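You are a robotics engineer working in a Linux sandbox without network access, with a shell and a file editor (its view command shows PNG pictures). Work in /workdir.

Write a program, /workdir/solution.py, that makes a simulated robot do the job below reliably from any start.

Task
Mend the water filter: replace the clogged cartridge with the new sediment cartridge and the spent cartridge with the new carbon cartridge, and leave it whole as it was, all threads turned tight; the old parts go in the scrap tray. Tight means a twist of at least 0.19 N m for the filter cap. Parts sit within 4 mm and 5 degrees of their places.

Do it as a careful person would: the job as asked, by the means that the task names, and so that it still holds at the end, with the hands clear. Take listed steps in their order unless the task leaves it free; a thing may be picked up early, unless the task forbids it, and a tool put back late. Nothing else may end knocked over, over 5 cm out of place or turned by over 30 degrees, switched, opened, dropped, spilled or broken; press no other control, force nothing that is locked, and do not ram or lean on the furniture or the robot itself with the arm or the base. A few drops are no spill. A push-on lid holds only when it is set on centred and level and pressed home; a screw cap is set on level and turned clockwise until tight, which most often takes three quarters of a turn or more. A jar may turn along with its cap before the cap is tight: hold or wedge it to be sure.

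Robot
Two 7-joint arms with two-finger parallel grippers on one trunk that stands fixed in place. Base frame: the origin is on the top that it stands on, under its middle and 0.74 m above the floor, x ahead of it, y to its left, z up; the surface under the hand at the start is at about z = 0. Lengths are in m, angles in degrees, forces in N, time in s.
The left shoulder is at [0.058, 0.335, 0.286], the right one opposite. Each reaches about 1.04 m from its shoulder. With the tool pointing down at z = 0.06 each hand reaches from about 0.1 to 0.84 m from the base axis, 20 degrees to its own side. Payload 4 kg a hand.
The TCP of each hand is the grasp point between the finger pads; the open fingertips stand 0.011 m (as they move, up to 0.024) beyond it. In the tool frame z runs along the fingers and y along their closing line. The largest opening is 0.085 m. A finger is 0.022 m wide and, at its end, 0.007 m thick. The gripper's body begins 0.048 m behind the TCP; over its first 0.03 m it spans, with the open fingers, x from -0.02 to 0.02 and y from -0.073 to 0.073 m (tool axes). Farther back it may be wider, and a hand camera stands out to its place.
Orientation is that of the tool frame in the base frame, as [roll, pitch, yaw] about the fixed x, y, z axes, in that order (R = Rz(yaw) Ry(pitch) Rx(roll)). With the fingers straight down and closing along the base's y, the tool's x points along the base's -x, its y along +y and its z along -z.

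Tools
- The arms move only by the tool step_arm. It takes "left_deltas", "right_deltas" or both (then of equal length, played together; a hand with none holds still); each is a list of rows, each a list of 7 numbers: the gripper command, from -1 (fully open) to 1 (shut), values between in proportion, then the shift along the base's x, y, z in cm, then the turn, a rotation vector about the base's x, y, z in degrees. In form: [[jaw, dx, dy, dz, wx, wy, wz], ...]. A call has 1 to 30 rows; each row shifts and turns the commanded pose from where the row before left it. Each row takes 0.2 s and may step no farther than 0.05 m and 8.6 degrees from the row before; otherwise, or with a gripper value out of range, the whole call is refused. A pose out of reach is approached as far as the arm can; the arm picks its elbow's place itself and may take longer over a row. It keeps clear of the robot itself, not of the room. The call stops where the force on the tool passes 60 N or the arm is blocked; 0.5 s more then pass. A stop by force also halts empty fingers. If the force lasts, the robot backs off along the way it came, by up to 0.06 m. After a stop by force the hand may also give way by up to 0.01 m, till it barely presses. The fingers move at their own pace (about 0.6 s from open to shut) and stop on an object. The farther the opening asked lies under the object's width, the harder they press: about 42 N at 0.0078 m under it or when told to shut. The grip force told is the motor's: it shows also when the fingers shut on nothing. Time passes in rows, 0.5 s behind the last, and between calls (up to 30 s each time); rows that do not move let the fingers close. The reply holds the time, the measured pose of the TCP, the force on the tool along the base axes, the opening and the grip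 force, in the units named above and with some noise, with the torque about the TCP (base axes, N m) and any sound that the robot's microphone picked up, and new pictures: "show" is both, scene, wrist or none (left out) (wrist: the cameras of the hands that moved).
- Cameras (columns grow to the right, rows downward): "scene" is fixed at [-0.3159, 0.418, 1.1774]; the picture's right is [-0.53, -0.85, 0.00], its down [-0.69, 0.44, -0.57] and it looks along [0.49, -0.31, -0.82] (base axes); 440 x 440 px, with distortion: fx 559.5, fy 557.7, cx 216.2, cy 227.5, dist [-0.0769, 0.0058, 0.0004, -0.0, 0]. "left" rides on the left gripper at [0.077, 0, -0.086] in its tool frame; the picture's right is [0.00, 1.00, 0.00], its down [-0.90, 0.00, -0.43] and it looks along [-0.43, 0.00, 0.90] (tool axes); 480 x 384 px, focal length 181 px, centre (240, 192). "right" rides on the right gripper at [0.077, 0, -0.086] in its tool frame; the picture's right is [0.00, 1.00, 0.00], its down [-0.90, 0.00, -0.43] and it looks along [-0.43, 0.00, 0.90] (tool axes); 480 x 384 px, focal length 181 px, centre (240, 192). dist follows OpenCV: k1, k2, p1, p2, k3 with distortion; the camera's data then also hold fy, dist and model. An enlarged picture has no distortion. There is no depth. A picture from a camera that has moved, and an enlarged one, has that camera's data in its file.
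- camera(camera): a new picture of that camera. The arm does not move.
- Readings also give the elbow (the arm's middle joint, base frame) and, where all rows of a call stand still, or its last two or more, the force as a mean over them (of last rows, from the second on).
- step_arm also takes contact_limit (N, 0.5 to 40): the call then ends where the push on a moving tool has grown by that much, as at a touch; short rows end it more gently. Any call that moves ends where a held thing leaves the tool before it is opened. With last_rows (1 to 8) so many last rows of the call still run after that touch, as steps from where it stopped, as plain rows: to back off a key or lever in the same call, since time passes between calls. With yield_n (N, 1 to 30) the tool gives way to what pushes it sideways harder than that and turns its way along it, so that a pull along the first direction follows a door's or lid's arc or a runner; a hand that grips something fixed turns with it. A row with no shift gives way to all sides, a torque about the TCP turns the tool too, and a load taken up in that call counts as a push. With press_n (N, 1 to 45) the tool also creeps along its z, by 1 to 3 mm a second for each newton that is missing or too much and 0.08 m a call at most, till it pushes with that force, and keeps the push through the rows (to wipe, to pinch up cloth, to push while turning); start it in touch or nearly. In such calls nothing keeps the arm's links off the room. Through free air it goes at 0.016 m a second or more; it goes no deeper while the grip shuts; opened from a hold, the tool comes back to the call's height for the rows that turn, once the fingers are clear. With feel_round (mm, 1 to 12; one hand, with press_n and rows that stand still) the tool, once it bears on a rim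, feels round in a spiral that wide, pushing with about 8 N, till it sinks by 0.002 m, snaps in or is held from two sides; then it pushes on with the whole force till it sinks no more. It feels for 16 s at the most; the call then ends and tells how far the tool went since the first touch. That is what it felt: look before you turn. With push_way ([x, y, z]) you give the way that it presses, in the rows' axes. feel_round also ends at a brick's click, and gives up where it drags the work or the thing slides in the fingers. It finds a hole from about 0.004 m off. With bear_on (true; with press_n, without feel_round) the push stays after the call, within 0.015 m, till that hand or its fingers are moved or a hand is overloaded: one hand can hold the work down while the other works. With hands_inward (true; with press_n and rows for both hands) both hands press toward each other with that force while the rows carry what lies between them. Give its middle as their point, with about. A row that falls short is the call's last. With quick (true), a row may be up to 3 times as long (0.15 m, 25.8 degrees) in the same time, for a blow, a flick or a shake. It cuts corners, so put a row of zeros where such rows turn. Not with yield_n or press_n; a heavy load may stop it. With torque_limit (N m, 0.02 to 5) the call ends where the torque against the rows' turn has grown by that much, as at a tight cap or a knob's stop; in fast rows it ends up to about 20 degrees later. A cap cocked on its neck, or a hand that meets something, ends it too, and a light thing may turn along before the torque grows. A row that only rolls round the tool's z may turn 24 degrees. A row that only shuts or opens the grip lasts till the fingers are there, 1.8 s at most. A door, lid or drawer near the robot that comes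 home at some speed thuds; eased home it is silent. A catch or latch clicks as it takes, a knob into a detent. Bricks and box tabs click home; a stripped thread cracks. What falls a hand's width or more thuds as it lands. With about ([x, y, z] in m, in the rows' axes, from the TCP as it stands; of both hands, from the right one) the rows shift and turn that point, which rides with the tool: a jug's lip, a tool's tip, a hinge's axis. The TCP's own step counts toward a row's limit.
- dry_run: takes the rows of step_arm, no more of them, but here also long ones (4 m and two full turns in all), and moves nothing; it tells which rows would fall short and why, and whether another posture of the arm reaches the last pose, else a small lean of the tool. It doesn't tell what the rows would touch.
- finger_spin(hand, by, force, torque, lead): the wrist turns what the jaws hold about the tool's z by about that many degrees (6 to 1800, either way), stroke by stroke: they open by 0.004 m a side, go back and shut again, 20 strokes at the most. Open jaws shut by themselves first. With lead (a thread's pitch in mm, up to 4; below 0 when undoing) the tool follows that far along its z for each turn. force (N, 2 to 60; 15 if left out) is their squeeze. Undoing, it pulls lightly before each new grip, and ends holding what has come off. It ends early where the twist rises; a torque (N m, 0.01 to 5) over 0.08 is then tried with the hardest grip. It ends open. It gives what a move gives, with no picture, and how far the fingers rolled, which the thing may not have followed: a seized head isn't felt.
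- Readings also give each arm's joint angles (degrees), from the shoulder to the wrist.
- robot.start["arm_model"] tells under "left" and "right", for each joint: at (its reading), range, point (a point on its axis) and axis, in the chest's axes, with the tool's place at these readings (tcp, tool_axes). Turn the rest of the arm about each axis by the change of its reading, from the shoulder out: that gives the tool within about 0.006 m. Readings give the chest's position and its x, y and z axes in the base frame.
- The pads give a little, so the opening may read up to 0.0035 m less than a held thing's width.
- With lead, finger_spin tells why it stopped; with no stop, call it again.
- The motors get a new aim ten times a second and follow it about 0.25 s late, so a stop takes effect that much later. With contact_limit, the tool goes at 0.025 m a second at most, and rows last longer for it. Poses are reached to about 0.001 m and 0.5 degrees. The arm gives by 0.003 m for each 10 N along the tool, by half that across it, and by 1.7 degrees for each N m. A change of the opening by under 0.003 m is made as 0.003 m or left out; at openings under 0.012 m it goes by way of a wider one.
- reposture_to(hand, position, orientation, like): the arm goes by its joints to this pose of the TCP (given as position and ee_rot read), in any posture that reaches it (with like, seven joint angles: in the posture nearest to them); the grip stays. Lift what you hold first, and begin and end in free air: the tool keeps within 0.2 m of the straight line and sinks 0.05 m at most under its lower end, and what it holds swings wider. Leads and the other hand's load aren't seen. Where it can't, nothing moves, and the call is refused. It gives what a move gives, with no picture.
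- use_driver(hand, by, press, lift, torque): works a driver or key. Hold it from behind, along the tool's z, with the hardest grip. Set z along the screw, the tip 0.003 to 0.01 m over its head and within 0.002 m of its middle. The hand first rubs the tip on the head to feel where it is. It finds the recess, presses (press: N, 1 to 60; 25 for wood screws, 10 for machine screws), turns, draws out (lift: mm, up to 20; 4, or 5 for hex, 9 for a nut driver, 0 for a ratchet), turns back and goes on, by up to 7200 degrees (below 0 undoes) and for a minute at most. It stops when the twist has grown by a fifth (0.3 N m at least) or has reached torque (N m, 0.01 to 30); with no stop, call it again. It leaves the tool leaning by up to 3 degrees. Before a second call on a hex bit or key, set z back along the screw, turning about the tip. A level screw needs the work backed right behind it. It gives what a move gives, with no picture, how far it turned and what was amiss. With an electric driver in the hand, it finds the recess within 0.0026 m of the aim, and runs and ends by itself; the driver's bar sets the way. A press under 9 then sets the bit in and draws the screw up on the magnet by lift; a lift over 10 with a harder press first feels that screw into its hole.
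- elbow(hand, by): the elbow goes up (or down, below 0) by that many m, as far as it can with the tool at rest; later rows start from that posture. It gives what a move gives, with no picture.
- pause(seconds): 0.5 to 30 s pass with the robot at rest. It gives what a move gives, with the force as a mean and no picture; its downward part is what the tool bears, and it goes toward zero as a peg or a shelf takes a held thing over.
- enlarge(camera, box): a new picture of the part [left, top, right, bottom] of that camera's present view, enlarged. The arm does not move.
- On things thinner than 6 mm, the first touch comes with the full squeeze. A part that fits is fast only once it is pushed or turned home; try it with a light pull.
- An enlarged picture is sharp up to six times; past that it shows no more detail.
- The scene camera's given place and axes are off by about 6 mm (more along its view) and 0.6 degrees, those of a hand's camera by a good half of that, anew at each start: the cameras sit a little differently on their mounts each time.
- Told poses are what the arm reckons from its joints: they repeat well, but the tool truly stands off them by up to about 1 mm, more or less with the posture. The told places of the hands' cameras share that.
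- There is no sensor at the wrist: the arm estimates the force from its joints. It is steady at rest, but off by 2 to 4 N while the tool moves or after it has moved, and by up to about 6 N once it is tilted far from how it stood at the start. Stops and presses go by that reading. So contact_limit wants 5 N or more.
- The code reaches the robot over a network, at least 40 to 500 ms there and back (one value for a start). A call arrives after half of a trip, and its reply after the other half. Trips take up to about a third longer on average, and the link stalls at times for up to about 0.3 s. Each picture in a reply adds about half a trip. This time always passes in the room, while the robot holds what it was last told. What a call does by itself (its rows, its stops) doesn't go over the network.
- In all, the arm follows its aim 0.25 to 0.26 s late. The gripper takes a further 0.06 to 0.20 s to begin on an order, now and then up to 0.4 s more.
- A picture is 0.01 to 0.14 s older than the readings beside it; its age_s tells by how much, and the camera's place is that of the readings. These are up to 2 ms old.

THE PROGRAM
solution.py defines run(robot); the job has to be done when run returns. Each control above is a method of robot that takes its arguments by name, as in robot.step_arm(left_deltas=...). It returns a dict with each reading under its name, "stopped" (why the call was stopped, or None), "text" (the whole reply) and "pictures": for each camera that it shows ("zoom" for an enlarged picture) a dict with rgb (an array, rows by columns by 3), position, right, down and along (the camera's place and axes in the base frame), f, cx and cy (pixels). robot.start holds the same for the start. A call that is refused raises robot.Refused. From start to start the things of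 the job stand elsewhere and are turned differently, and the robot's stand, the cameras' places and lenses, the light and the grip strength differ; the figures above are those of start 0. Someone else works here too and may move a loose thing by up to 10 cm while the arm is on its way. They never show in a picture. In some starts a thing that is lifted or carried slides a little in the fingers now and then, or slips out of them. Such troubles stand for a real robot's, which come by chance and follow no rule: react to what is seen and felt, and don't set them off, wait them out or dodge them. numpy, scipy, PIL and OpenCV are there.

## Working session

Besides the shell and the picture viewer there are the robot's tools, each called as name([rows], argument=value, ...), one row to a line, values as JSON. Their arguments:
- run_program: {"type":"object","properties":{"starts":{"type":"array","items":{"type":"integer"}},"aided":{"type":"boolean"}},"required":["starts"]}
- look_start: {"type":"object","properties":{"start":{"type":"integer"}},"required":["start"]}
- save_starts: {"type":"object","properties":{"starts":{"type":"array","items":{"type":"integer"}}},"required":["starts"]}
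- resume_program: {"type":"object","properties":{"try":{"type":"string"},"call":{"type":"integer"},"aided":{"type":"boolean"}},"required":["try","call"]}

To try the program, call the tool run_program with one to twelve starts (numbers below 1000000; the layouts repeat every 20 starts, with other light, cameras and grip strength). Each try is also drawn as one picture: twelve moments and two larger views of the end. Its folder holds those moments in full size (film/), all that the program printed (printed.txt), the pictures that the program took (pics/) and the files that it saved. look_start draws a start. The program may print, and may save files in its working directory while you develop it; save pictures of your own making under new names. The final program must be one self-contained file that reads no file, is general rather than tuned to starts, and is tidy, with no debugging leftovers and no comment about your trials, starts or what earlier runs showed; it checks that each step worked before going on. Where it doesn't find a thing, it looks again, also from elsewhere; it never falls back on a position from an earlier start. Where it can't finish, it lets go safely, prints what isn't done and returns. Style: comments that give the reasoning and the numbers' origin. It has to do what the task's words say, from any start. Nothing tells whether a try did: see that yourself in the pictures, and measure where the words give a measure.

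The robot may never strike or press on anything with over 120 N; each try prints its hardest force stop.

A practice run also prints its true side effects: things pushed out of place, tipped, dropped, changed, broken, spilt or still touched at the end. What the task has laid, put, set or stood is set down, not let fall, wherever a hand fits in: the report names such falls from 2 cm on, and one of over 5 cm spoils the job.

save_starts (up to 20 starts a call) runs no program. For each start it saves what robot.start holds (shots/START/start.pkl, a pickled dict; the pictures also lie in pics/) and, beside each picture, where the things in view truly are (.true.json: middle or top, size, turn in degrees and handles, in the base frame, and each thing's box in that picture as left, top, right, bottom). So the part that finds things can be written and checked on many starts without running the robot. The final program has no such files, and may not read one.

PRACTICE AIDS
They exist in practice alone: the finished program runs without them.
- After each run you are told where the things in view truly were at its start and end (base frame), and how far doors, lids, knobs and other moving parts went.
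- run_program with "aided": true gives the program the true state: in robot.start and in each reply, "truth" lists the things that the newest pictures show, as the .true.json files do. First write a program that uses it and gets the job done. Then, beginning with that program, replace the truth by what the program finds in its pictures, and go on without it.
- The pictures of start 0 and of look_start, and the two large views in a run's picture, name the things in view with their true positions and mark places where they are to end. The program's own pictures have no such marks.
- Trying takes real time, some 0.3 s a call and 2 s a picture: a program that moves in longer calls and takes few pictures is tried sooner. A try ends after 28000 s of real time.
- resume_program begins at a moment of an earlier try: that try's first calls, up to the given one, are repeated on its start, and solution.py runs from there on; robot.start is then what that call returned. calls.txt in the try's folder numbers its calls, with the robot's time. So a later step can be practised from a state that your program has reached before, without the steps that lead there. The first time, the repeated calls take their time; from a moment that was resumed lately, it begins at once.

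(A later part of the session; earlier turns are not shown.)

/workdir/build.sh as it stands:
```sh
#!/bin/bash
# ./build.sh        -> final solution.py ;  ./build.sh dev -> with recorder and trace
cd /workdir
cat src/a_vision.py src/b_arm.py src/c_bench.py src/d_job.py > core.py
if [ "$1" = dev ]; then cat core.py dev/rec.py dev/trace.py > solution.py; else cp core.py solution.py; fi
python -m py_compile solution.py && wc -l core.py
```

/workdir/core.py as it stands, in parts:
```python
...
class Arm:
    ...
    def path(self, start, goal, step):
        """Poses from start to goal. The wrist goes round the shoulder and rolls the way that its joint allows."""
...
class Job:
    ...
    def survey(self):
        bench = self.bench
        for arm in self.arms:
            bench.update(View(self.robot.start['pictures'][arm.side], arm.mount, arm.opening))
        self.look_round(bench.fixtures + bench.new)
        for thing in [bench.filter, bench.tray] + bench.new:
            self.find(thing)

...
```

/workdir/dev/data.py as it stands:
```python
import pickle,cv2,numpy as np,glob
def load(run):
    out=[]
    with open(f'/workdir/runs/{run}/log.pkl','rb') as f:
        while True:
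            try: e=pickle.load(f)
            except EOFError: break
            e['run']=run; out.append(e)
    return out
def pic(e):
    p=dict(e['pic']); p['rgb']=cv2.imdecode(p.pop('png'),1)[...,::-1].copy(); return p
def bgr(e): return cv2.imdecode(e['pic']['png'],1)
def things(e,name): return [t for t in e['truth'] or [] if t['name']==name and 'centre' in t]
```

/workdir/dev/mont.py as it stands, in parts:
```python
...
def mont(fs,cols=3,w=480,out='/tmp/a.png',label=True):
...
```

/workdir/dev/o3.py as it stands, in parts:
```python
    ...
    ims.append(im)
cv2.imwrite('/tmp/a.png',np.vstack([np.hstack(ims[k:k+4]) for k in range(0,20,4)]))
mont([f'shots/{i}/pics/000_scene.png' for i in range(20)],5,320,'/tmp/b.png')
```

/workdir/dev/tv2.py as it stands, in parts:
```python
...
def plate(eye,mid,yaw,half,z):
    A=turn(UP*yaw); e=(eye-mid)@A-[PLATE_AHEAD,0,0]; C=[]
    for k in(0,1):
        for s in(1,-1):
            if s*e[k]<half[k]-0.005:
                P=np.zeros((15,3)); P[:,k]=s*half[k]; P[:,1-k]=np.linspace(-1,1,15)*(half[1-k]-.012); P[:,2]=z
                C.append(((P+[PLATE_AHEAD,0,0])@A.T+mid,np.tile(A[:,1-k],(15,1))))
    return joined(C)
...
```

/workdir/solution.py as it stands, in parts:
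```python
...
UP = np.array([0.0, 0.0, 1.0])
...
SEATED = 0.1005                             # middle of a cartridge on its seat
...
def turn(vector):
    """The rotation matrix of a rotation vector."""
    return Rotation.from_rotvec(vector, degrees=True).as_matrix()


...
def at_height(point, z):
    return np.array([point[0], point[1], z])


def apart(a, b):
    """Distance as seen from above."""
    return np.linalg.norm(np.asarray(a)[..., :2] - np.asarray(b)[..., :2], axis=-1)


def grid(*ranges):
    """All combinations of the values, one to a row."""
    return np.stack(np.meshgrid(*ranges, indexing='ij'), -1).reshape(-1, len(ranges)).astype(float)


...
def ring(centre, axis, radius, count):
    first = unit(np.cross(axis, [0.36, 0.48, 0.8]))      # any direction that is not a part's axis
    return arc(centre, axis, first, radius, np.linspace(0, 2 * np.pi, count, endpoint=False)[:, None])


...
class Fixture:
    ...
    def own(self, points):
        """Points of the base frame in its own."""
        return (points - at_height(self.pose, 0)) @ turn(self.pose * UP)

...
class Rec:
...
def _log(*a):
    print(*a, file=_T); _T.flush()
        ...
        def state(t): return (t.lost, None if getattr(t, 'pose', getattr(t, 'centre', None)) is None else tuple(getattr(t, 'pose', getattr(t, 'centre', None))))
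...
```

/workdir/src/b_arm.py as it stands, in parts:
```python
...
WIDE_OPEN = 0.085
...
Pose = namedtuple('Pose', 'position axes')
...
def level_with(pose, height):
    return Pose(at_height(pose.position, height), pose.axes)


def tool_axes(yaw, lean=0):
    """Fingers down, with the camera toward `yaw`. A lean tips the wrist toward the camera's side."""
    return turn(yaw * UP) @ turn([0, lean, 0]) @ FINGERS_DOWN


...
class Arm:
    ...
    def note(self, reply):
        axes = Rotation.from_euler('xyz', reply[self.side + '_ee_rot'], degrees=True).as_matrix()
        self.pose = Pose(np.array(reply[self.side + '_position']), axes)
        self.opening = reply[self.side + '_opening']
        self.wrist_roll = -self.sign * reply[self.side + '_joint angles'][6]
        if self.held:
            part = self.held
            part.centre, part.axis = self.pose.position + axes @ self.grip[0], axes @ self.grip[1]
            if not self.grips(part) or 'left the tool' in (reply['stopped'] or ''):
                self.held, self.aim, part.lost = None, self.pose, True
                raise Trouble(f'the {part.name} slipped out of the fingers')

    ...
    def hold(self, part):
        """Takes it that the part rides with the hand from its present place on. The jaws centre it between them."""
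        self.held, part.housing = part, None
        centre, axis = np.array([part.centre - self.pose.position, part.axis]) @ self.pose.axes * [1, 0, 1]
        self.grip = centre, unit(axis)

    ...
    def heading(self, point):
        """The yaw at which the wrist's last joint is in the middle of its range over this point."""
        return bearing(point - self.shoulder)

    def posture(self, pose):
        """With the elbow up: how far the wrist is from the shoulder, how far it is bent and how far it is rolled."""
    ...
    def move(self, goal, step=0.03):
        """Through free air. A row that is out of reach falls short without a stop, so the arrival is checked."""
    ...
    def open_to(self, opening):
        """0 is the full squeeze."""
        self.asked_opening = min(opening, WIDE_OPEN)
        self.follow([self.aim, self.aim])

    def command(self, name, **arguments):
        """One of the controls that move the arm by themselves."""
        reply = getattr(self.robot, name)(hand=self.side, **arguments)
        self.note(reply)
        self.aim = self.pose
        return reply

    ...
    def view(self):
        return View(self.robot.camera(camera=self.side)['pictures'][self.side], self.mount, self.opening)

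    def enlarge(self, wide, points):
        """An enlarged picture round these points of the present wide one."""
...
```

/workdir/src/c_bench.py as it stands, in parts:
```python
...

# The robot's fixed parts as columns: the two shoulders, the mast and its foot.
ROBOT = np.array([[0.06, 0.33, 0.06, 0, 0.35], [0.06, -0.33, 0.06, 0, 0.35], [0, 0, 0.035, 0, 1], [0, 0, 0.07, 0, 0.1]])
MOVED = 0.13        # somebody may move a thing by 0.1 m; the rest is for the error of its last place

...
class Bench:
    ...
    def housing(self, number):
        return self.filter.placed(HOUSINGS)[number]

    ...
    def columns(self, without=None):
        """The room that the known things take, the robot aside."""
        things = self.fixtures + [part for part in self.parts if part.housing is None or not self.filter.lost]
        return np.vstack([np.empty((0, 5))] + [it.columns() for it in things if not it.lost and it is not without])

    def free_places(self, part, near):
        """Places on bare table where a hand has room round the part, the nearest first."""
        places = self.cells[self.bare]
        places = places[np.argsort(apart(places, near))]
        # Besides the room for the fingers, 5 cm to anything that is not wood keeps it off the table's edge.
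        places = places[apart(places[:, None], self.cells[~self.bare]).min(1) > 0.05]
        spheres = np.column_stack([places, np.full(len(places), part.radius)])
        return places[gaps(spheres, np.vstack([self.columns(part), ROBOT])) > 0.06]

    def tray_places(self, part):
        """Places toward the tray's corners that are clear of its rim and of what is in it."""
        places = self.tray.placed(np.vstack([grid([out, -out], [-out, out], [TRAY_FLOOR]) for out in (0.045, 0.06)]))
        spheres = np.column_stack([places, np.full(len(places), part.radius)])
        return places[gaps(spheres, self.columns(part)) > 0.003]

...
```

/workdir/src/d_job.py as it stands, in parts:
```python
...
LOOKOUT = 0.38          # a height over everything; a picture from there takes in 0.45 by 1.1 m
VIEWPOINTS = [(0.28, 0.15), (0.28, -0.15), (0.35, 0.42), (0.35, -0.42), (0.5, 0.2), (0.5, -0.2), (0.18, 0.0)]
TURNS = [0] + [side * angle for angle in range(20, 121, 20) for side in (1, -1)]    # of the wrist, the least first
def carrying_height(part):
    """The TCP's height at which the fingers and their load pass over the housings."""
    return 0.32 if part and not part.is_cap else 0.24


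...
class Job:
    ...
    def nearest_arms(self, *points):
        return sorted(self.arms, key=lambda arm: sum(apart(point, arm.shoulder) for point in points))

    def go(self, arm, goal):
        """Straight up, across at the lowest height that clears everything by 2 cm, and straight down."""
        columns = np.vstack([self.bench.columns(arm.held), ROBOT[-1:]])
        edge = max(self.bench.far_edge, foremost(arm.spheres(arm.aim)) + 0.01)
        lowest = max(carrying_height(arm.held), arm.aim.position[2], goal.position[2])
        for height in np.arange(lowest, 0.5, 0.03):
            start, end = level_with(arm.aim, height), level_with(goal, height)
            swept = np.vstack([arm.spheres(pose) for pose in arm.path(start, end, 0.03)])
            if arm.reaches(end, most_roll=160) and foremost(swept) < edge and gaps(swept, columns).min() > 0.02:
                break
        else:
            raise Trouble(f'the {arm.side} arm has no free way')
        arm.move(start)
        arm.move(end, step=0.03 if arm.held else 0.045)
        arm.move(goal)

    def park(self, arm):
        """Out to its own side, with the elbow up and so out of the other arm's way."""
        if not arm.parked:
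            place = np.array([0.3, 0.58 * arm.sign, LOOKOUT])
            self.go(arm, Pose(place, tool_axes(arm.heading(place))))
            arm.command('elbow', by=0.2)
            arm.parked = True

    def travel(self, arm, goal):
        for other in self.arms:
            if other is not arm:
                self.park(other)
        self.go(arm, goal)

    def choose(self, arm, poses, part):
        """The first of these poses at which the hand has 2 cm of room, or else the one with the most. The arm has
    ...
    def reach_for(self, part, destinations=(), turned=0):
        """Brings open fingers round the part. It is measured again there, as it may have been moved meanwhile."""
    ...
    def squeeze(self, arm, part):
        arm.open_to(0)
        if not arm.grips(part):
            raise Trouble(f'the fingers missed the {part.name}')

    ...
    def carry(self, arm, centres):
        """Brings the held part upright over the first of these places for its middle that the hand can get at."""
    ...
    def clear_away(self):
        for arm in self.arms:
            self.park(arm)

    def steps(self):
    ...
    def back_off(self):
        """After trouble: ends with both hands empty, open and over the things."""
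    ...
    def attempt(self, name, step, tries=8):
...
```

```bash
cd /workdir && python - <<'E'
import re
def sub(f,a,b,n=1):
    s=open(f).read(); assert s.count(a)>=1,(f,a); open(f,'w').write(s.replace(a,b) if n==0 else s.replace(a,b,n))
sub('src/b_arm.py',"""        self.wrist_roll = -self.sign * reply[self.side + '_joint angles'][6]
""","""        joints = reply[self.side + '_joint angles']
        self.wrist_roll = -self.sign * joints[6]
        # The first joint ends at 175. It gets near that only if the upper arm has tipped over backward.
        self.wound_up = abs(joints[0]) > 130
""")
sub('src/c_bench.py',"""# The robot's fixed parts as columns: the two shoulders, the mast and its foot.
ROBOT = np.array([[0.06, 0.33, 0.06, 0, 0.35], [0.06, -0.33, 0.06, 0, 0.35], [0, 0, 0.035, 0, 1], [0, 0, 0.07, 0, 0.1]])
""","""# The robot's fixed parts as columns. The mast leans backward from its foot.
MAST = np.array([[0, 0, 0.06, 0, 0.11], [-0.09, 0, 0.115, 0, 1]])
ROBOT = np.vstack([MAST, grid([0.06], [0.33, -0.33], [0.06], [0], [0.35])])
""")
sub('src/d_job.py',"ROBOT[-1:]","MAST")
sub('src/d_job.py','''        """Out to its own side, with the elbow up and so out of the other arm's way."""
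        if not arm.parked:
            place = np.array([0.3, 0.58 * arm.sign, LOOKOUT])
            self.go(arm, Pose(place, tool_axes(arm.heading(place))))
            arm.command('elbow', by=0.2)
            arm.parked = True
''','''        """Out to its own side, out of the other arm's way, and there into its plainest posture."""
        if not arm.parked:
            place = np.array([0.3, 0.65 * arm.sign, LOOKOUT])
            yaw = arm.heading(place)
            self.go(arm, Pose(place, tool_axes(yaw)))
            arm.command('reposture_to', position=place.tolist(), orientation=[180, 0, float(yaw)], like=ELBOW_UP)
            arm.parked = True
''')
sub('src/d_job.py','''            if other is not arm:
                self.park(other)
        self.go(arm, goal)
''','''            if other is not arm or arm.wound_up:
                self.park(other)
        self.go(arm, goal)
        if arm.wound_up:
            self.park(arm)
            self.go(arm, goal)
''')
sub('src/d_job.py','VIEWPOINTS = [','ELBOW_UP = [-52, 12, 0, 78, 0, 90, 0]       # the joints of either arm where it is parked\nVIEWPOINTS = [')
sub('src/c_bench.py','''        places = self.cells[self.bare]
''','''        places = self.cells[self.bare & (self.cells[:, 0] > 0.17) & (apart(self.cells[:, None], ROBOT).min(1) > 0.2)]
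''')
E
cat > dev/inject.py <<'E'

# ---- development only: makes held parts slip out
import random as _random
def inject(robot, job, chance, most=99):
    """chance(part) = probability per second of holding"""
    step = robot.step_arm; state = dict(n=0)
    def step_arm(**kw):
        for arm in job.arms:
            rows = kw.get(arm.side + '_deltas')
            if rows and arm.held and state['n'] < most and 'press_n' not in kw:
                rows = [list(r) for r in rows]; z = arm.aim.position[2]
                for i in range(len(rows)):
                    if _random.random() < chance(arm.held) * 0.2:
                        rows += [[1, 0, 0, 0, 0, 0, 0]] * 0
                        for r in rows[i:]: r[0] = 1 - 2 * (2 * arm.held.radius + 0.005) / WIDE_OPEN
                        state['n'] += 1
                        print('INJECT', arm.held.name, np.round(arm.aim.position + np.sum([r[1:4] for r in rows[:i + 2]], 0) / 100, 2))
                        _log('INJECT', arm.held.name)
                        r = step(**{**kw, arm.side + '_deltas': rows})
                        if not r['stopped']: step(**{arm.side + '_deltas': [[rows[-1][0], 0, 0, 0, 0, 0, 0]] * 2})
                        r2 = step(**{arm.side + '_deltas': [[1, 0, 0, 0, 0, 0, 0]] * 2})
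                        r2 = dict(r2); r2['stopped'] = r['stopped']
                        return r2
        return step(**kw)
    robot.step_arm = step_arm
    return state
E
cat > dev/survey.py <<'E'

def _run(robot):
    job = Job(robot); b = job.bench
    for name, step in job.steps()[:6]:
        if not job.attempt(name, step): return
    _random.seed(int(robot.start['left_position'][0] * 1e4))
    on = [0.0]
    inject(robot, job, lambda p: on[0])
    def truth(part):
        ts = []
        for cam in ('scene', arm.side): ts += robot.camera(camera=cam).get('truth') or []
        ts = [t for t in ts if 'centre' in t and t['name'] == ('filter cap' if part.is_cap else part.name)]
        if part.is_cap:
            other = b.caps[1 - b.caps.index(part)]
            ts = [t for t in ts if np.linalg.norm(t['centre'] - other.centre) > 0.015]
        return ts[-1] if ts else None
    for part in b.caps + b.old + b.new:
        k = (b.caps + b.old + b.new).index(part) % 2
        for n in range(3):
            try:
                dest = b.tray_places(part) if part in b.old else [b.housing(k)]
                arm = job.reach_for(part, dest); job.squeeze(arm, part); arm.hold(part); on[0] = 0.25
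                arm.move(level_with(arm.aim, carrying_height(part)), step=0.025)
                job.carry(arm, [at_height(d, 0.067 if part in b.old else 0.155 if part.is_cap else SEATED) for d in dest])
                on[0] = 9; arm.open_to(0)
            except Trouble as t:
                on[0] = 0
                if 'slipped' not in str(t): print(part.name, t); job.back_off(); break
            job.back_off(); robot.pause(seconds=3) if 0 else None
            job.travel(arm, level_with(arm.aim, LOOKOUT)); robot.tag = 'wide ' + part.name
            t = truth(part)
            if not t: print(part.name, 'gone'); break
            print(part.name, t['centre'], t['yaw'], t['tilt'], 'rel', np.round(b.filter.own(np.array(t['centre']))[:2], 3))
            part.centre = np.array(t['centre']); part.lost = False; part.axis = UP
            try:
                for arm2 in job.nearest_arms(part.centre):
                    axes = tool_axes(arm2.heading(part.centre))
                    pose = job.choose(arm2, [Pose(at_height(part.centre, 0.26) - 0.05 * a[:, 0], a) for a in (turn(by * UP) @ axes for by in TURNS)], None)
                    if pose:
                        job.travel(arm2, pose); robot.tag = 'over ' + part.name; wide = arm2.view()
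                        arm2.enlarge(wide, ring(part.centre, UP, part.half + part.radius + 0.015, 12)[0]); break
            except Trouble as tr: print(tr)
            if t['tilt'] > 3 or t['centre'][2] > part.half + 0.006:
                if t['tilt'] > 45: part.axis = turn(t['yaw'] * UP) @ [1.0, 0, 0]
                break
    job.clear_away()
E
./build.sh dev; cat dev/inject.py dev/survey.py >> solution.py; python -m py_compile solution.py; python dev/o2.py | grep -c 'no '
```

```text
1329 core.py
0
```

run_program(starts=[0,1,2,3,5,6,14,19,18,4,10,12], aided=true)

```text
start 0: the program ran to its end; ended at 465 s after 278 calls; force stops 0; side effects: sediment old was dropped, not set down; picture: runs/015_start0/film.png
truly, at the start (base frame, m): sediment cartridge middle [0.251, 0.265, 0.063], turned 91.0 degrees; carbon cartridge middle [0.332, 0.221, 0.063], turned 120.0 degrees; filter cap middle [0.255, 0.058, 0.146], turned -90.0 degrees; filter cap middle [0.255, -0.058, 0.146], turned -90.0 degrees; clogged cartridge middle [0.255, 0.058, 0.101], turned -90.0 degrees; spent cartridge middle [0.255, -0.058, 0.101], turned -90.0 degrees; scrap tray top [0.245, -0.29, 0.004], turned -90.0 degrees; leaflet middle [0.545, 0.035, 0.133], turned -85.0 degrees; water filter middle [0.283, 0.009, 0.068], turned -90.0 degrees; scrap tray middle [0.245, -0.29, 0.018], turned -90.0 degrees
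truly, at the end (base frame, m): sediment cartridge middle [0.378, 0.273, 0.02], turned 93.0 degrees; carbon cartridge middle [0.332, 0.186, 0.02], turned -20.0 degrees; filter cap middle [0.256, -0.058, 0.155], turned -180.0 degrees; clogged cartridge middle [0.254, 0.057, 0.101], turned -99.0 degrees; spent cartridge middle [0.256, -0.058, 0.101], turned -90.0 degrees; scrap tray top [0.245, -0.29, 0.004], turned -90.0 degrees
  44.6 #22 Trying to calibrate the right camera: the second cap is not where it was.
INJECT first cap [0.32 0.11 0.24]
 305.5 #162 heard thud
first cap [0.667, 0.403, 0.029] 10.0 89 rel [0.415 0.4  ]
INJECT second cap [ 0.26 -0.06  0.24]
second cap [0.256, -0.058, 0.155] -180.0 0 rel [ 0.    -0.058]
INJECT clogged cartridge [0.26 0.06 0.32]
 362.7 #205 heard thud
clogged cartridge [0.254, 0.057, 0.101] -99.0 0 rel [-0.001  0.057]
spent cartridge the spent cartridge is not where it was
INJECT sediment cartridge [0.25 0.27 0.3 ]
 421.7 #242 heard thud
sediment cartridge [0.378, 0.273, 0.02] 93.0 90 rel [0.125 0.272]
INJECT carbon cartridge [0.32 0.06 0.35]
 448.7 #265 heard thud
carbon cartridge [0.332, 0.186, 0.02] -20.0 90 rel [0.078 0.185]
end  465.4 #278

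start 1: the program ran to its end; ended at 435 s after 292 calls; force stops 0; side effects: sediment old was dropped, not set down; carbon old was dropped, not set down; picture: runs/015_start1/film.png
truly, at the start (base frame, m): sediment cartridge middle [0.237, 0.006, 0.063], turned -35.0 degrees; carbon cartridge middle [0.59, 0.193, 0.063], turned 39.0 degrees; filter cap middle [0.355, 0.008, 0.146], turned -90.0 degrees; filter cap middle [0.355, -0.108, 0.146], turned -90.0 degrees; clogged cartridge middle [0.355, 0.008, 0.101], turned -90.0 degrees; spent cartridge middle [0.355, -0.108, 0.101], turned -90.0 degrees; scrap tray top [0.345, -0.34, 0.004], turned -90.0 degrees; leaflet middle [0.588, -0.146, 0.133], turned -90.0 degrees; scrap tray middle [0.345, -0.34, 0.018], turned -90.0 degrees; water filter middle [0.383, -0.041, 0.068], turned -90.0 degrees
truly, at the end (base frame, m): sediment cartridge middle [0.355, 0.007, 0.101], turned 23.0 degrees; carbon cartridge middle [0.335, -0.05, 0.053], turned 69.0 degrees; filter cap middle [0.672, 0.087, 0.029], turned -76.0 degrees; filter cap middle [0.127, 0.155, 0.023], turned -148.0 degrees; clogged cartridge middle [0.183, -0.598, 0.02], turned -156.0 degrees; spent cartridge middle [0.355, -0.109, 0.101], turned -77.0 degrees; scrap tray top [0.345, -0.34, 0.004], turned -90.0 degrees
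INJECT first cap [0.42 0.16 0.24]
 233.6 #133 heard thud
first cap [0.672, 0.087, 0.029] -76.0 89 rel [0.318 0.136]
the left arm has no free way
second cap the second cap is not where it was
INJECT clogged cartridge [ 0.39 -0.38  0.32]
 280.1 #164 heard thud
clogged cartridge [0.183, -0.598, 0.02] -156.0 90 rel [-0.175 -0.547]
INJECT spent cartridge [ 0.36 -0.11  0.32]
 303.3 #184 heard thud
spent cartridge [0.356, -0.108, 0.101] -77.0 0 rel [ 0.001 -0.058]
INJECT sediment cartridge [0.35 0.01 0.32]
 337.8 #210 heard thud
sediment cartridge [0.355, 0.007, 0.101] 23.0 0 rel [0.    0.057]
carbon cartridge [0.589, 0.192, 0.063] 43.0 0 rel [0.235 0.241]
INJECT carbon cartridge [ 0.48 -0.    0.32]
 383.5 #253 heard thud
carbon cartridge [0.468, 0.017, 0.063] 28.0 0 rel [0.113 0.067]
INJECT carbon cartridge [ 0.36 -0.11  0.32]
carbon cartridge [0.335, -0.05, 0.053] 69.0 90 rel [-0.02  0.  ]
end  435.2 #292

start 2: the program ran to its end; ended at 539 s after 289 calls; force stops 0; side effects: carbon new on the floor; picture: runs/015_start2/film.png
truly, at the start (base frame, m): sediment cartridge middle [0.172, 0.135, 0.063], turned 153.0 degrees; carbon cartridge middle [0.34, 0.276, 0.063], turned 113.0 degrees; filter cap middle [0.305, 0.108, 0.146], turned -90.0 degrees; filter cap middle [0.305, -0.008, 0.146], turned -90.0 degrees; clogged cartridge middle [0.305, 0.108, 0.101], turned -90.0 degrees; spent cartridge middle [0.305, -0.008, 0.101], turned -90.0 degrees; scrap tray top [0.295, -0.24, 0.004], turned -90.0 degrees; leaflet middle [0.597, 0.15, 0.133], turned -90.0 degrees; water filter middle [0.333, 0.059, 0.068], turned -90.0 degrees; scrap tray middle [0.295, -0.24, 0.018], turned -90.0 degrees
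truly, at the end (base frame, m): sediment cartridge middle [0.32, 0.104, 0.226], turned 170.0 degrees; carbon cartridge middle [-0.305, -0.249, -0.72], turned 110.0 degrees; filter cap middle [0.441, 0.392, 0.023], turned 124.0 degrees; filter cap middle [0.306, -0.008, 0.155], turned -174.0 degrees; clogged cartridge middle [0.305, 0.106, 0.101], turned -87.0 degrees; spent cartridge middle [0.307, -0.008, 0.101], turned -89.0 degrees; scrap tray top [0.295, -0.24, 0.004], turned -90.0 degrees
INJECT first cap [0.38 0.38 0.22]
 279.7 #136 heard thud
first cap [0.381, 0.379, 0.023] -136.0 0 rel [0.078 0.328]
INJECT first cap [0.35 0.18 0.24]
 313.7 #160 heard thud
first cap [0.441, 0.392, 0.023] 124.0 180 rel [0.138 0.341]
INJECT second cap [ 0.31 -0.01  0.24]
 356.7 #186 heard thud
second cap [0.306, -0.008, 0.155] -173.0 0 rel [ 0.    -0.058]
INJECT clogged cartridge [0.31 0.11 0.21]
clogged cartridge [0.305, 0.106, 0.101] -87.0 0 rel [0.    0.056]
spent cartridge the spent cartridge is not where it was
INJECT sediment cartridge [0.31 0.11 0.32]
sediment cartridge [0.32, 0.104, 0.226] 170.0 0 rel [0.015 0.054]
INJECT carbon cartridge [ 0.31 -0.01  0.44]
 491.1 #269 heard thud, thud
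 492.3 #270 heard thud, thud
carbon cartridge [-0.305, -0.249, -0.72] 110.0 90 rel [-0.583 -0.354]
end  538.4 #289

start 3: the program ran to its end; ended at 436 s after 298 calls; force stops 0; side effects: sediment old was dropped, not set down; carbon old was dropped, not set down; picture: runs/015_start3/film.png
truly, at the start (base frame, m): sediment cartridge middle [0.195, 0.134, 0.063], turned -111.0 degrees; carbon cartridge middle [0.334, 0.245, 0.063], turned 86.0 degrees; filter cap middle [0.305, 0.108, 0.146], turned -90.0 degrees; filter cap middle [0.305, -0.008, 0.146], turned -90.0 degrees; clogged cartridge middle [0.305, 0.108, 0.101], turned -90.0 degrees; spent cartridge middle [0.305, -0.008, 0.101], turned -90.0 degrees; scrap tray top [0.295, -0.24, 0.004], turned -90.0 degrees; water filter middle [0.333, 0.059, 0.068], turned -90.0 degrees; leaflet middle [0.582, 0.057, 0.133], turned -98.0 degrees; scrap tray middle [0.295, -0.24, 0.018], turned -90.0 degrees
truly, at the end (base frame, m): sediment cartridge middle [0.305, 0.106, 0.101], turned -103.0 degrees; carbon cartridge middle [0.434, 0.205, 0.02], turned 70.0 degrees; filter cap middle [0.4, 0.378, 0.023], turned 151.0 degrees; filter cap middle [0.531, -0.327, 0.023], turned 116.0 degrees; clogged cartridge middle [0.274, -0.21, 0.024], turned -20.0 degrees; spent cartridge middle [0.342, -0.282, 0.067], turned -138.0 degrees
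INJECT first cap [0.37 0.19 0.24]
 243.8 #134 heard thud
first cap [0.4, 0.378, 0.023] 151.0 180 rel [0.093 0.329]
second cap the second cap is not where it was
INJECT clogged cartridge [ 0.38 -0.09  0.32]
 290.5 #168 heard thud
clogged cartridge [0.274, -0.21, 0.024] -20.0 90 rel [-0.029 -0.26 ]
INJECT spent cartridge [ 0.34 -0.28  0.32]
 316.7 #191 heard thud
spent cartridge [0.341, -0.284, 0.067] -140.0 0 rel [ 0.038 -0.333]
INJECT spent cartridge [ 0.34 -0.28  0.32]
 339.4 #213 heard thud
spent cartridge [0.34, -0.284, 0.067] -132.0 0 rel [ 0.037 -0.333]
INJECT spent cartridge [ 0.34 -0.28  0.32]
spent cartridge [0.342, -0.282, 0.067] -138.0 0 rel [ 0.039 -0.331]
INJECT sediment cartridge [0.31 0.11 0.32]
 395.2 #261 heard thud
sediment cartridge [0.305, 0.106, 0.101] -103.0 0 rel [-0.     0.056]
INJECT carbon cartridge [0.33 0.25 0.32]
 418.7 #284 heard thud
carbon cartridge [0.434, 0.205, 0.02] 70.0 90 rel [0.128 0.156]
end  435.7 #298

start 5: the program ran to its end; ended at 437 s after 253 calls; force stops 0; side effects: sediment old was dropped, not set down; picture: runs/015_start5/film.png
truly, at the start (base frame, m): sediment cartridge middle [0.393, 0.311, 0.063], turned 78.0 degrees; carbon cartridge middle [0.218, 0.269, 0.063], turned 137.0 degrees; filter cap middle [0.255, 0.058, 0.146], turned -90.0 degrees; filter cap middle [0.255, -0.058, 0.146], turned -90.0 degrees; clogged cartridge middle [0.255, 0.058, 0.101], turned -90.0 degrees; spent cartridge middle [0.255, -0.058, 0.101], turned -90.0 degrees; scrap tray top [0.245, -0.29, 0.004], turned -90.0 degrees; leaflet middle [0.534, -0.041, 0.133], turned -99.0 degrees; water filter middle [0.283, 0.009, 0.068], turned -90.0 degrees; scrap tray middle [0.245, -0.29, 0.018], turned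 -90.0 degrees
truly, at the end (base frame, m): sediment cartridge middle [0.287, 0.163, 0.02], turned 109.0 degrees; carbon cartridge middle [0.165, 0.375, 0.02], turned -154.0 degrees; filter cap middle [0.359, 0.243, 0.023], turned 123.0 degrees; filter cap middle [0.255, -0.058, 0.155], turned 178.0 degrees; clogged cartridge middle [0.382, -0.198, 0.02], turned 180.0 degrees; spent cartridge middle [0.255, -0.058, 0.101], turned -89.0 degrees; scrap tray top [0.245, -0.291, 0.004], turned -90.0 degrees
INJECT first cap [0.29 0.09 0.24]
 282.5 #142 heard thud
first cap [0.359, 0.243, 0.023] 123.0 180 rel [0.104 0.243]
INJECT second cap [ 0.26 -0.06  0.24]
second cap [0.255, -0.058, 0.155] 178.0 0 rel [ 0.    -0.058]
INJECT clogged cartridge [ 0.32 -0.06  0.32]
 353.3 #191 heard thud
clogged cartridge [0.382, -0.198, 0.02] 180.0 90 rel [ 0.127 -0.198]
spent cartridge the spent cartridge is not where it was
INJECT sediment cartridge [0.32 0.12 0.32]
 399.2 #223 heard thud
sediment cartridge [0.256, 0.235, 0.019] -84.0 90 rel [0.001 0.235]
INJECT carbon cartridge [0.22 0.27 0.32]
 426.3 #245 heard thud
carbon cartridge [0.165, 0.375, 0.02] -154.0 90 rel [-0.089  0.375]
end  437.3 #253

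start 6: the program ran to its end; ended at 426 s after 279 calls; force stops 0; side effects: sediment old was dropped, not set down; picture: runs/015_start6/film.png
truly, at the start (base frame, m): sediment cartridge middle [0.193, 0.145, 0.063], turned -26.0 degrees; carbon cartridge middle [0.348, 0.16, 0.063], turned 59.0 degrees; filter cap middle [0.305, 0.008, 0.146], turned -90.0 degrees; filter cap middle [0.305, -0.108, 0.146], turned -90.0 degrees; clogged cartridge middle [0.305, 0.008, 0.101], turned -90.0 degrees; spent cartridge middle [0.305, -0.108, 0.101], turned -90.0 degrees; scrap tray top [0.295, -0.34, 0.004], turned -90.0 degrees; scrap tray middle [0.295, -0.34, 0.018], turned -90.0 degrees; leaflet middle [0.582, -0.045, 0.133], turned -96.0 degrees; water filter middle [0.333, -0.041, 0.068], turned -90.0 degrees
truly, at the end (base frame, m): sediment cartridge middle [0.305, 0.007, 0.101], turned -13.0 degrees; carbon cartridge middle [0.428, 0.068, 0.02], turned -131.0 degrees; filter cap middle [0.545, 0.375, 0.023], turned 65.0 degrees; filter cap middle [0.305, -0.108, 0.155], turned -152.0 degrees; clogged cartridge middle [0.462, -0.31, 0.02], turned 171.0 degrees; spent cartridge middle [0.305, -0.108, 0.101], turned -90.0 degrees; scrap tray top [0.295, -0.34, 0.004], turned -90.0 degrees
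INJECT first cap [0.44 0.24 0.19]
 256.7 #142 heard thud
first cap [0.545, 0.375, 0.023] 65.0 180 rel [0.239 0.427]
INJECT second cap [ 0.5  -0.34  0.24]
 288.1 #166 heard thud
second cap [0.546, -0.317, 0.023] 93.0 0 rel [ 0.242 -0.265]
INJECT second cap [ 0.3  -0.11  0.24]
second cap [0.305, -0.108, 0.155] -152.0 0 rel [ 0.    -0.057]
INJECT clogged cartridge [ 0.39 -0.22  0.32]
 344.3 #211 heard thud
clogged cartridge [0.462, -0.31, 0.02] 171.0 90 rel [ 0.158 -0.259]
spent cartridge the spent cartridge is not where it was
INJECT sediment cartridge [0.3  0.01 0.32]
 386.8 #244 heard thud
sediment cartridge [0.305, 0.007, 0.101] -13.0 0 rel [-0.     0.058]
INJECT carbon cartridge [0.35 0.16 0.25]
carbon cartridge [0.428, 0.068, 0.02] -131.0 90 rel [0.125 0.087]
end  425.5 #279

start 14: the program ran to its end; ended at 344 s after 165 calls; force stops 0; side effects: none; picture: runs/015_start14/film.png
truly, at the start (base frame, m): sediment cartridge middle [0.45, 0.128, 0.063], turned -104.0 degrees; carbon cartridge middle [0.062, 0.133, 0.063], turned 56.0 degrees; filter cap middle [0.305, 0.008, 0.146], turned -90.0 degrees; filter cap middle [0.305, -0.108, 0.146], turned -90.0 degrees; clogged cartridge middle [0.305, 0.008, 0.101], turned -90.0 degrees; spent cartridge middle [0.305, -0.108, 0.101], turned -90.0 degrees; scrap tray top [0.295, -0.34, 0.004], turned -90.0 degrees; water filter middle [0.333, -0.041, 0.068], turned -90.0 degrees; leaflet middle [0.586, -0.156, 0.133], turned -98.0 degrees; scrap tray middle [0.295, -0.34, 0.018], turned -90.0 degrees
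truly, at the end (base frame, m): sediment cartridge middle [0.45, 0.128, 0.063], turned -104.0 degrees; carbon cartridge middle [0.062, 0.133, 0.063], turned 56.0 degrees; filter cap middle [0.36, 0.185, 0.029], turned 96.0 degrees; filter cap middle [0.304, -0.108, 0.155], turned -130.0 degrees; clogged cartridge middle [0.305, 0.008, 0.101], turned -90.0 degrees; scrap tray top [0.295, -0.34, 0.004], turned -90.0 degrees; water filter middle [0.333, -0.041, 0.068], turned -90.0 degrees; leaflet middle [0.586, -0.156, 0.133], turned -98.0 degrees; scrap tray middle [0.295, -0.34, 0.018], turned -90.0 degrees
INJECT first cap [0.32 0.18 0.1 ]
first cap [0.36, 0.185, 0.029] 96.0 90 rel [0.053 0.235]
INJECT second cap [ 0.3  -0.11  0.24]
Traceback (most recent call last):
  File "solution.py", line 1415, in run
    try: _run(rec)
         ~~~~^^^^^
  File "solution.py", line 1473, in _run
    job.travel(arm, level_with(arm.aim, LOOKOUT)); robot.tag = 'wide ' + part.name
    ~~~~~~~~~~^^^^^^^^^^^^^^^^^^^^^^^^^^^^^^^^^^^
  File "solution.py", line 880, in travel
    self.go(arm, goal)
    ~~~~~~~^^^^^^^^^^^
  File "solution.py", line 862, in go
    raise Trouble(f'the {arm.side} arm has no free way')
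<run_path>.Trouble: the left arm has no free way

end  343.9 #165

start 19: the program ran to its end; ended at 379 s after 236 calls; force stops 0; side effects: carbon old was dropped, not set down; picture: runs/015_start19/film.png
truly, at the start (base frame, m): sediment cartridge middle [0.321, 0.14, 0.063], turned -114.0 degrees; carbon cartridge middle [0.178, 0.143, 0.063], turned 37.0 degrees; filter cap middle [0.355, -0.042, 0.146], turned -90.0 degrees; filter cap middle [0.355, -0.158, 0.146], turned -90.0 degrees; clogged cartridge middle [0.355, -0.042, 0.101], turned -90.0 degrees; spent cartridge middle [0.355, -0.158, 0.101], turned -90.0 degrees; scrap tray top [0.345, -0.39, 0.004], turned -90.0 degrees; water filter middle [0.383, -0.091, 0.068], turned -90.0 degrees; scrap tray middle [0.345, -0.39, 0.018], turned -90.0 degrees; leaflet middle [0.654, -0.061, 0.133], turned -91.0 degrees
truly, at the end (base frame, m): sediment cartridge middle [0.305, 0.242, 0.02], turned -172.0 degrees; carbon cartridge middle [0.102, -0.243, 0.02], turned 35.0 degrees; filter cap middle [0.355, -0.042, 0.155], turned 176.0 degrees; filter cap middle [0.475, 0.19, 0.023], turned -164.0 degrees; clogged cartridge middle [0.355, -0.042, 0.101], turned -90.0 degrees; spent cartridge middle [0.497, -0.421, 0.02], turned 38.0 degrees; scrap tray top [0.345, -0.39, 0.004], turned -90.0 degrees
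INJECT first cap [ 0.35 -0.04  0.24]
first cap [0.355, -0.042, 0.155] 176.0 0 rel [0.    0.058]
second cap the second cap is not where it was
clogged cartridge the clogged cartridge is not where it was
INJECT spent cartridge [ 0.39 -0.24  0.32]
spent cartridge [0.497, -0.421, 0.02] 38.0 90 rel [ 0.121 -0.33 ]
INJECT sediment cartridge [0.32 0.14 0.35]
 339.6 #206 heard thud
sediment cartridge [0.305, 0.242, 0.02] -172.0 90 rel [-0.021  0.345]
INJECT carbon cartridge [ 0.36 -0.16  0.32]
carbon cartridge [0.102, -0.243, 0.02] 35.0 90 rel [-0.26  -0.123]
end  378.6 #236

start 18: the program ran to its end; ended at 593 s after 322 calls; force stops 0; side effects: sediment old was dropped, not set down; carbon old was dropped, not set down; picture: runs/015_start18/film.png
truly, at the start (base frame, m): sediment cartridge middle [0.231, 0.421, 0.063], turned 142.0 degrees; carbon cartridge middle [0.28, 0.289, 0.063], turned 15.0 degrees; filter cap middle [0.255, 0.158, 0.146], turned -90.0 degrees; filter cap middle [0.255, 0.042, 0.146], turned -90.0 degrees; clogged cartridge middle [0.255, 0.158, 0.101], turned -90.0 degrees; spent cartridge middle [0.255, 0.042, 0.101], turned -90.0 degrees; scrap tray top [0.245, -0.19, 0.004], turned -90.0 degrees; leaflet middle [0.482, -0.003, 0.133], turned -90.0 degrees; water filter middle [0.283, 0.109, 0.068], turned -90.0 degrees; scrap tray middle [0.245, -0.19, 0.018], turned -90.0 degrees
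truly, at the end (base frame, m): sediment cartridge middle [0.256, 0.157, 0.101], turned 88.0 degrees; carbon cartridge middle [0.377, 0.282, 0.02], turned 86.0 degrees; filter cap middle [0.47, 0.38, 0.023], turned -98.0 degrees; filter cap middle [0.645, 0.116, 0.029], turned -140.0 degrees; clogged cartridge middle [0.371, 0.057, 0.019], turned 0.0 degrees; spent cartridge middle [0.293, -0.231, 0.067], turned -116.0 degrees; scrap tray top [0.245, -0.19, 0.004], turned -90.0 degrees
INJECT first cap [0.4  0.32 0.19]
 317.9 #146 heard thud
first cap [0.47, 0.38, 0.023] -98.0 180 rel [0.213 0.282]
INJECT second cap [0.53 0.32 0.24]
 352.2 #169 heard thud
second cap [0.645, 0.116, 0.029] -140.0 90 rel [0.389 0.018]
INJECT clogged cartridge [0.32 0.01 0.32]
 390.4 #189 heard thud
clogged cartridge [0.371, 0.057, 0.019] 0.0 90 rel [ 0.115 -0.041]
INJECT spent cartridge [ 0.3  -0.23  0.32]
 443.5 #217 heard thud
spent cartridge [0.294, -0.228, 0.067] -124.0 0 rel [ 0.039 -0.327]
INJECT spent cartridge [ 0.3  -0.23  0.32]
 476.2 #241 heard thud
spent cartridge [0.296, -0.228, 0.067] -113.0 0 rel [ 0.041 -0.327]
INJECT spent cartridge [ 0.3  -0.23  0.32]
 503.3 #261 heard thud
spent cartridge [0.293, -0.231, 0.067] -116.0 0 rel [ 0.038 -0.33 ]
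INJECT sediment cartridge [0.26 0.16 0.32]
 545.3 #287 heard thud
sediment cartridge [0.256, 0.157, 0.101] 88.0 0 rel [-0.     0.058]
INJECT carbon cartridge [0.28 0.29 0.22]
carbon cartridge [0.377, 0.282, 0.02] 86.0 90 rel [0.121 0.184]
end  592.4 #322

start 4: the program ran to its end; ended at 534 s after 294 calls; force stops 0; side effects: sediment old was dropped, not set down; carbon old was dropped, not set down; picture: runs/015_start4/film.png
truly, at the start (base frame, m): sediment cartridge middle [0.137, 0.199, 0.063], turned 95.0 degrees; carbon cartridge middle [0.139, 0.006, 0.063], turned 102.0 degrees; filter cap middle [0.255, 0.008, 0.146], turned -90.0 degrees; filter cap middle [0.255, -0.108, 0.146], turned -90.0 degrees; clogged cartridge middle [0.255, 0.008, 0.101], turned -90.0 degrees; spent cartridge middle [0.255, -0.108, 0.101], turned -90.0 degrees; scrap tray top [0.245, -0.34, 0.004], turned -90.0 degrees; leaflet middle [0.517, -0.089, 0.133], turned -92.0 degrees; scrap tray middle [0.245, -0.34, 0.018], turned -90.0 degrees; water filter middle [0.283, -0.041, 0.068], turned -90.0 degrees
truly, at the end (base frame, m): sediment cartridge middle [0.257, 0.008, 0.101], turned 92.0 degrees; carbon cartridge middle [0.129, -0.104, 0.02], turned -167.0 degrees; filter cap middle [0.38, 0.261, 0.023], turned 123.0 degrees; filter cap middle [0.435, -0.519, 0.023], turned -121.0 degrees; clogged cartridge middle [0.233, -0.416, 0.024], turned -91.0 degrees; spent cartridge middle [0.371, -0.228, 0.02], turned -157.0 degrees; scrap tray top [0.239, -0.341, 0.004], turned -91.0 degrees
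INJECT first cap [0.3  0.07 0.24]
 277.1 #134 heard thud
first cap [0.38, 0.261, 0.023] 123.0 180 rel [0.122 0.312]
INJECT second cap [ 0.43 -0.34  0.24]
 317.3 #159 heard thud
second cap [0.435, -0.519, 0.023] -121.0 180 rel [ 0.185 -0.467]
INJECT clogged cartridge [ 0.31 -0.35  0.32]
 351.5 #181 heard thud, thud
clogged cartridge [0.233, -0.416, 0.024] -91.0 90 rel [-0.018 -0.366]
INJECT spent cartridge [ 0.31 -0.24  0.32]
 382.0 #203 heard thud
spent cartridge [0.371, -0.228, 0.02] -157.0 90 rel [ 0.118 -0.177]
INJECT sediment cartridge [0.26 0.01 0.32]
 423.6 #229 heard thud
sediment cartridge [0.257, 0.008, 0.101] 92.0 0 rel [0.002 0.058]
INJECT carbon cartridge [0.14 0.01 0.32]
carbon cartridge [0.14, 0.007, 0.063] 105.0 0 rel [-0.115  0.056]
INJECT carbon cartridge [0.14 0.01 0.22]
carbon cartridge [0.129, -0.104, 0.02] -167.0 90 rel [-0.125 -0.055]
end  533.6 #294

start 10: the program ran to its end; ended at 349 s after 210 calls; force stops 0; side effects: none; picture: runs/015_start10/film.png
truly, at the start (base frame, m): sediment cartridge middle [0.21, -0.026, 0.063], turned 138.0 degrees; carbon cartridge middle [0.466, 0.167, 0.063], turned -24.0 degrees; filter cap middle [0.355, -0.042, 0.146], turned -90.0 degrees; filter cap middle [0.355, -0.158, 0.146], turned -90.0 degrees; clogged cartridge middle [0.355, -0.042, 0.101], turned -90.0 degrees; spent cartridge middle [0.355, -0.158, 0.101], turned -90.0 degrees; scrap tray top [0.345, -0.39, 0.004], turned -90.0 degrees; leaflet middle [0.647, -0.034, 0.133], turned -91.0 degrees; scrap tray middle [0.345, -0.39, 0.018], turned -90.0 degrees; water filter middle [0.383, -0.091, 0.068], turned -90.0 degrees
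truly, at the end (base frame, m): sediment cartridge middle [0.357, -0.048, 0.241], turned 123.0 degrees; carbon cartridge middle [0.466, 0.167, 0.063], turned -24.0 degrees; filter cap middle [0.356, -0.042, 0.155], turned -177.0 degrees; filter cap middle [0.355, -0.158, 0.155], turned -180.0 degrees; spent cartridge middle [0.355, -0.157, 0.101], turned -92.0 degrees; scrap tray top [0.345, -0.39, 0.004], turned -90.0 degrees; water filter middle [0.384, -0.091, 0.068], turned -90.0 degrees; leaflet middle [0.647, -0.034, 0.133], turned -91.0 degrees
INJECT first cap [ 0.35 -0.04  0.24]
first cap [0.356, -0.042, 0.155] -177.0 0 rel [0.001 0.058]
INJECT second cap [ 0.35 -0.16  0.24]
second cap [0.355, -0.158, 0.155] -180.0 0 rel [ 0.001 -0.058]
clogged cartridge the clogged cartridge is not where it was
spent cartridge the spent cartridge is not where it was
INJECT sediment cartridge [ 0.36 -0.04  0.32]
INJECT sediment cartridge [ 0.36 -0.04  0.35]
~^^^^^
  File "solution.py", line 1472, in _run
    job.back_off(); robot.pause(seconds=3) if 0 else None
    ~~~~~~~~~~~~^^
  File "solution.py", line 1380, in g
    r = f(self, *a, **k)
  File "solution.py", line 1285, in back_off
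    self.set_aside(arm)
    ~~~~~~~~~~~~~~^^^^^
  File "solution.py", line 1111, in set_aside
    self.set_down(arm, lambda: self.bench.free_places(arm.held, near), 'wood')
    ~~~~~~~~~~~~~^^^^^^^^^^^^^^^^^^^^^^^^^^^^^^^^^^^^^^^^^^^^^^^^^^^^^^^^^^^^^
  File "solution.py", line 1380, in g
    r = f(self, *a, **k)
  File "solution.py", line 1097, in set_down
    centre = self.carry(arm, places() + part.half * UP)
  File "solution.py", line 1380, in g
    r = f(self, *a, **k)
  File "solution.py", line 1070, in carry
    self.travel(arm, level_with(pose, carrying_height(arm.held)))
    ~~~~~~~~~~~^^^^^^^^^^^^^^^^^^^^^^^^^^^^^^^^^^^^^^^^^^^^^^^^^^
  File "solution.py", line 880, in travel
    self.go(arm, goal)
    ~~~~~~~^^^^^^^^^^^
  File "solution.py", line 863, in go
    arm.move(start)
    ~~~~~~~~^^^^^^^
  File "solution.py", line 611, in move
    stopped = self.follow(poses + poses[-1:])       # a row at rest lets it settle
  File "solution.py", line 1404, in g
    return f(self, *a, **k)
  File "solution.py", line 589, in follow
    self.note(reply)
    ~~~~~~~~~^^^^^^^
  File "solution.py", line 496, in note
    raise Trouble(f'the {part.name} slipped out of the fingers')
<run_path>.Trouble: the sediment cartridge slipped out of the fingers

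end  349.4 #210

start 12: the program ran to its end; ended at 530 s after 302 calls; force stops 0; side effects: carbon old was dropped, not set down; picture: runs/015_start12/film.png
truly, at the start (base frame, m): sediment cartridge middle [0.087, 0.223, 0.063], turned -79.0 degrees; carbon cartridge middle [0.352, 0.245, 0.063], turned 42.0 degrees; filter cap middle [0.305, 0.108, 0.146], turned -90.0 degrees; filter cap middle [0.305, -0.008, 0.146], turned -90.0 degrees; clogged cartridge middle [0.305, 0.108, 0.101], turned -90.0 degrees; spent cartridge middle [0.305, -0.008, 0.101], turned -90.0 degrees; scrap tray top [0.295, -0.24, 0.004], turned -90.0 degrees; leaflet middle [0.562, 0.109, 0.133], turned -100.0 degrees; water filter middle [0.333, 0.059, 0.068], turned -90.0 degrees; scrap tray middle [0.295, -0.24, 0.018], turned -90.0 degrees
truly, at the end (base frame, m): sediment cartridge middle [0.18, 0.16, 0.063], turned -78.0 degrees; carbon cartridge middle [0.322, 0.059, 0.097], turned 6.0 degrees; filter cap middle [0.304, 0.108, 0.155], turned 175.0 degrees; filter cap middle [0.404, -0.061, 0.029], turned -91.0 degrees; clogged cartridge middle [0.304, 0.108, 0.101], turned -89.0 degrees; spent cartridge middle [0.339, -0.283, 0.067], turned -136.0 degrees
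INJECT first cap [0.31 0.11 0.24]
first cap [0.304, 0.108, 0.155] 175.0 0 rel [-0.001  0.058]
INJECT second cap [ 0.33 -0.02  0.24]
 337.7 #167 heard thud
second cap [0.404, -0.061, 0.029] -91.0 90 rel [ 0.1   -0.111]
clogged cartridge the clogged cartridge is not where it was
INJECT spent cartridge [ 0.35 -0.3   0.32]
 376.6 #195 heard thud
spent cartridge [0.346, -0.295, 0.067] -144.0 0 rel [ 0.042 -0.345]
INJECT spent cartridge [ 0.35 -0.3   0.32]
 405.4 #218 heard thud
spent cartridge [0.347, -0.296, 0.067] -139.0 0 rel [ 0.043 -0.346]
INJECT spent cartridge [ 0.34 -0.28  0.32]
 435.2 #241 heard thud
spent cartridge [0.339, -0.283, 0.067] -136.0 0 rel [ 0.035 -0.333]
sediment cartridge the left arm has no free way
INJECT carbon cartridge [0.32 0.02 0.35]
 510.2 #289 heard thud
carbon cartridge [0.322, 0.059, 0.097] 6.0 0 rel [0.014 0.006]
end  529.6 #302
```

```bash
cd /workdir
python - <<'E'
import sys; sys.path[:0]=['.','dev']
from core import *
import data, mont, glob
caps=[];carts=[]
for r in sorted(glob.glob('runs/015*')):
    for e in data.load(r[5:]):
        if e['zoom'] and e['tag'].startswith('over'):
            im=data.bgr(e); cv2.putText(im,'%s #%d %s'%(r[14:],e['n'],e['tag'][5:12]),(2,24),0,0.9,(0,255,255),2)
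            (caps if 'cap' in e['tag'] else carts).append(im)
print(len(caps),len(carts)); mont.mont(caps,6,250,'/tmp/a.png'); mont.mont(carts,7,220,'/tmp/b.png')
E
```

```text
19 40
```

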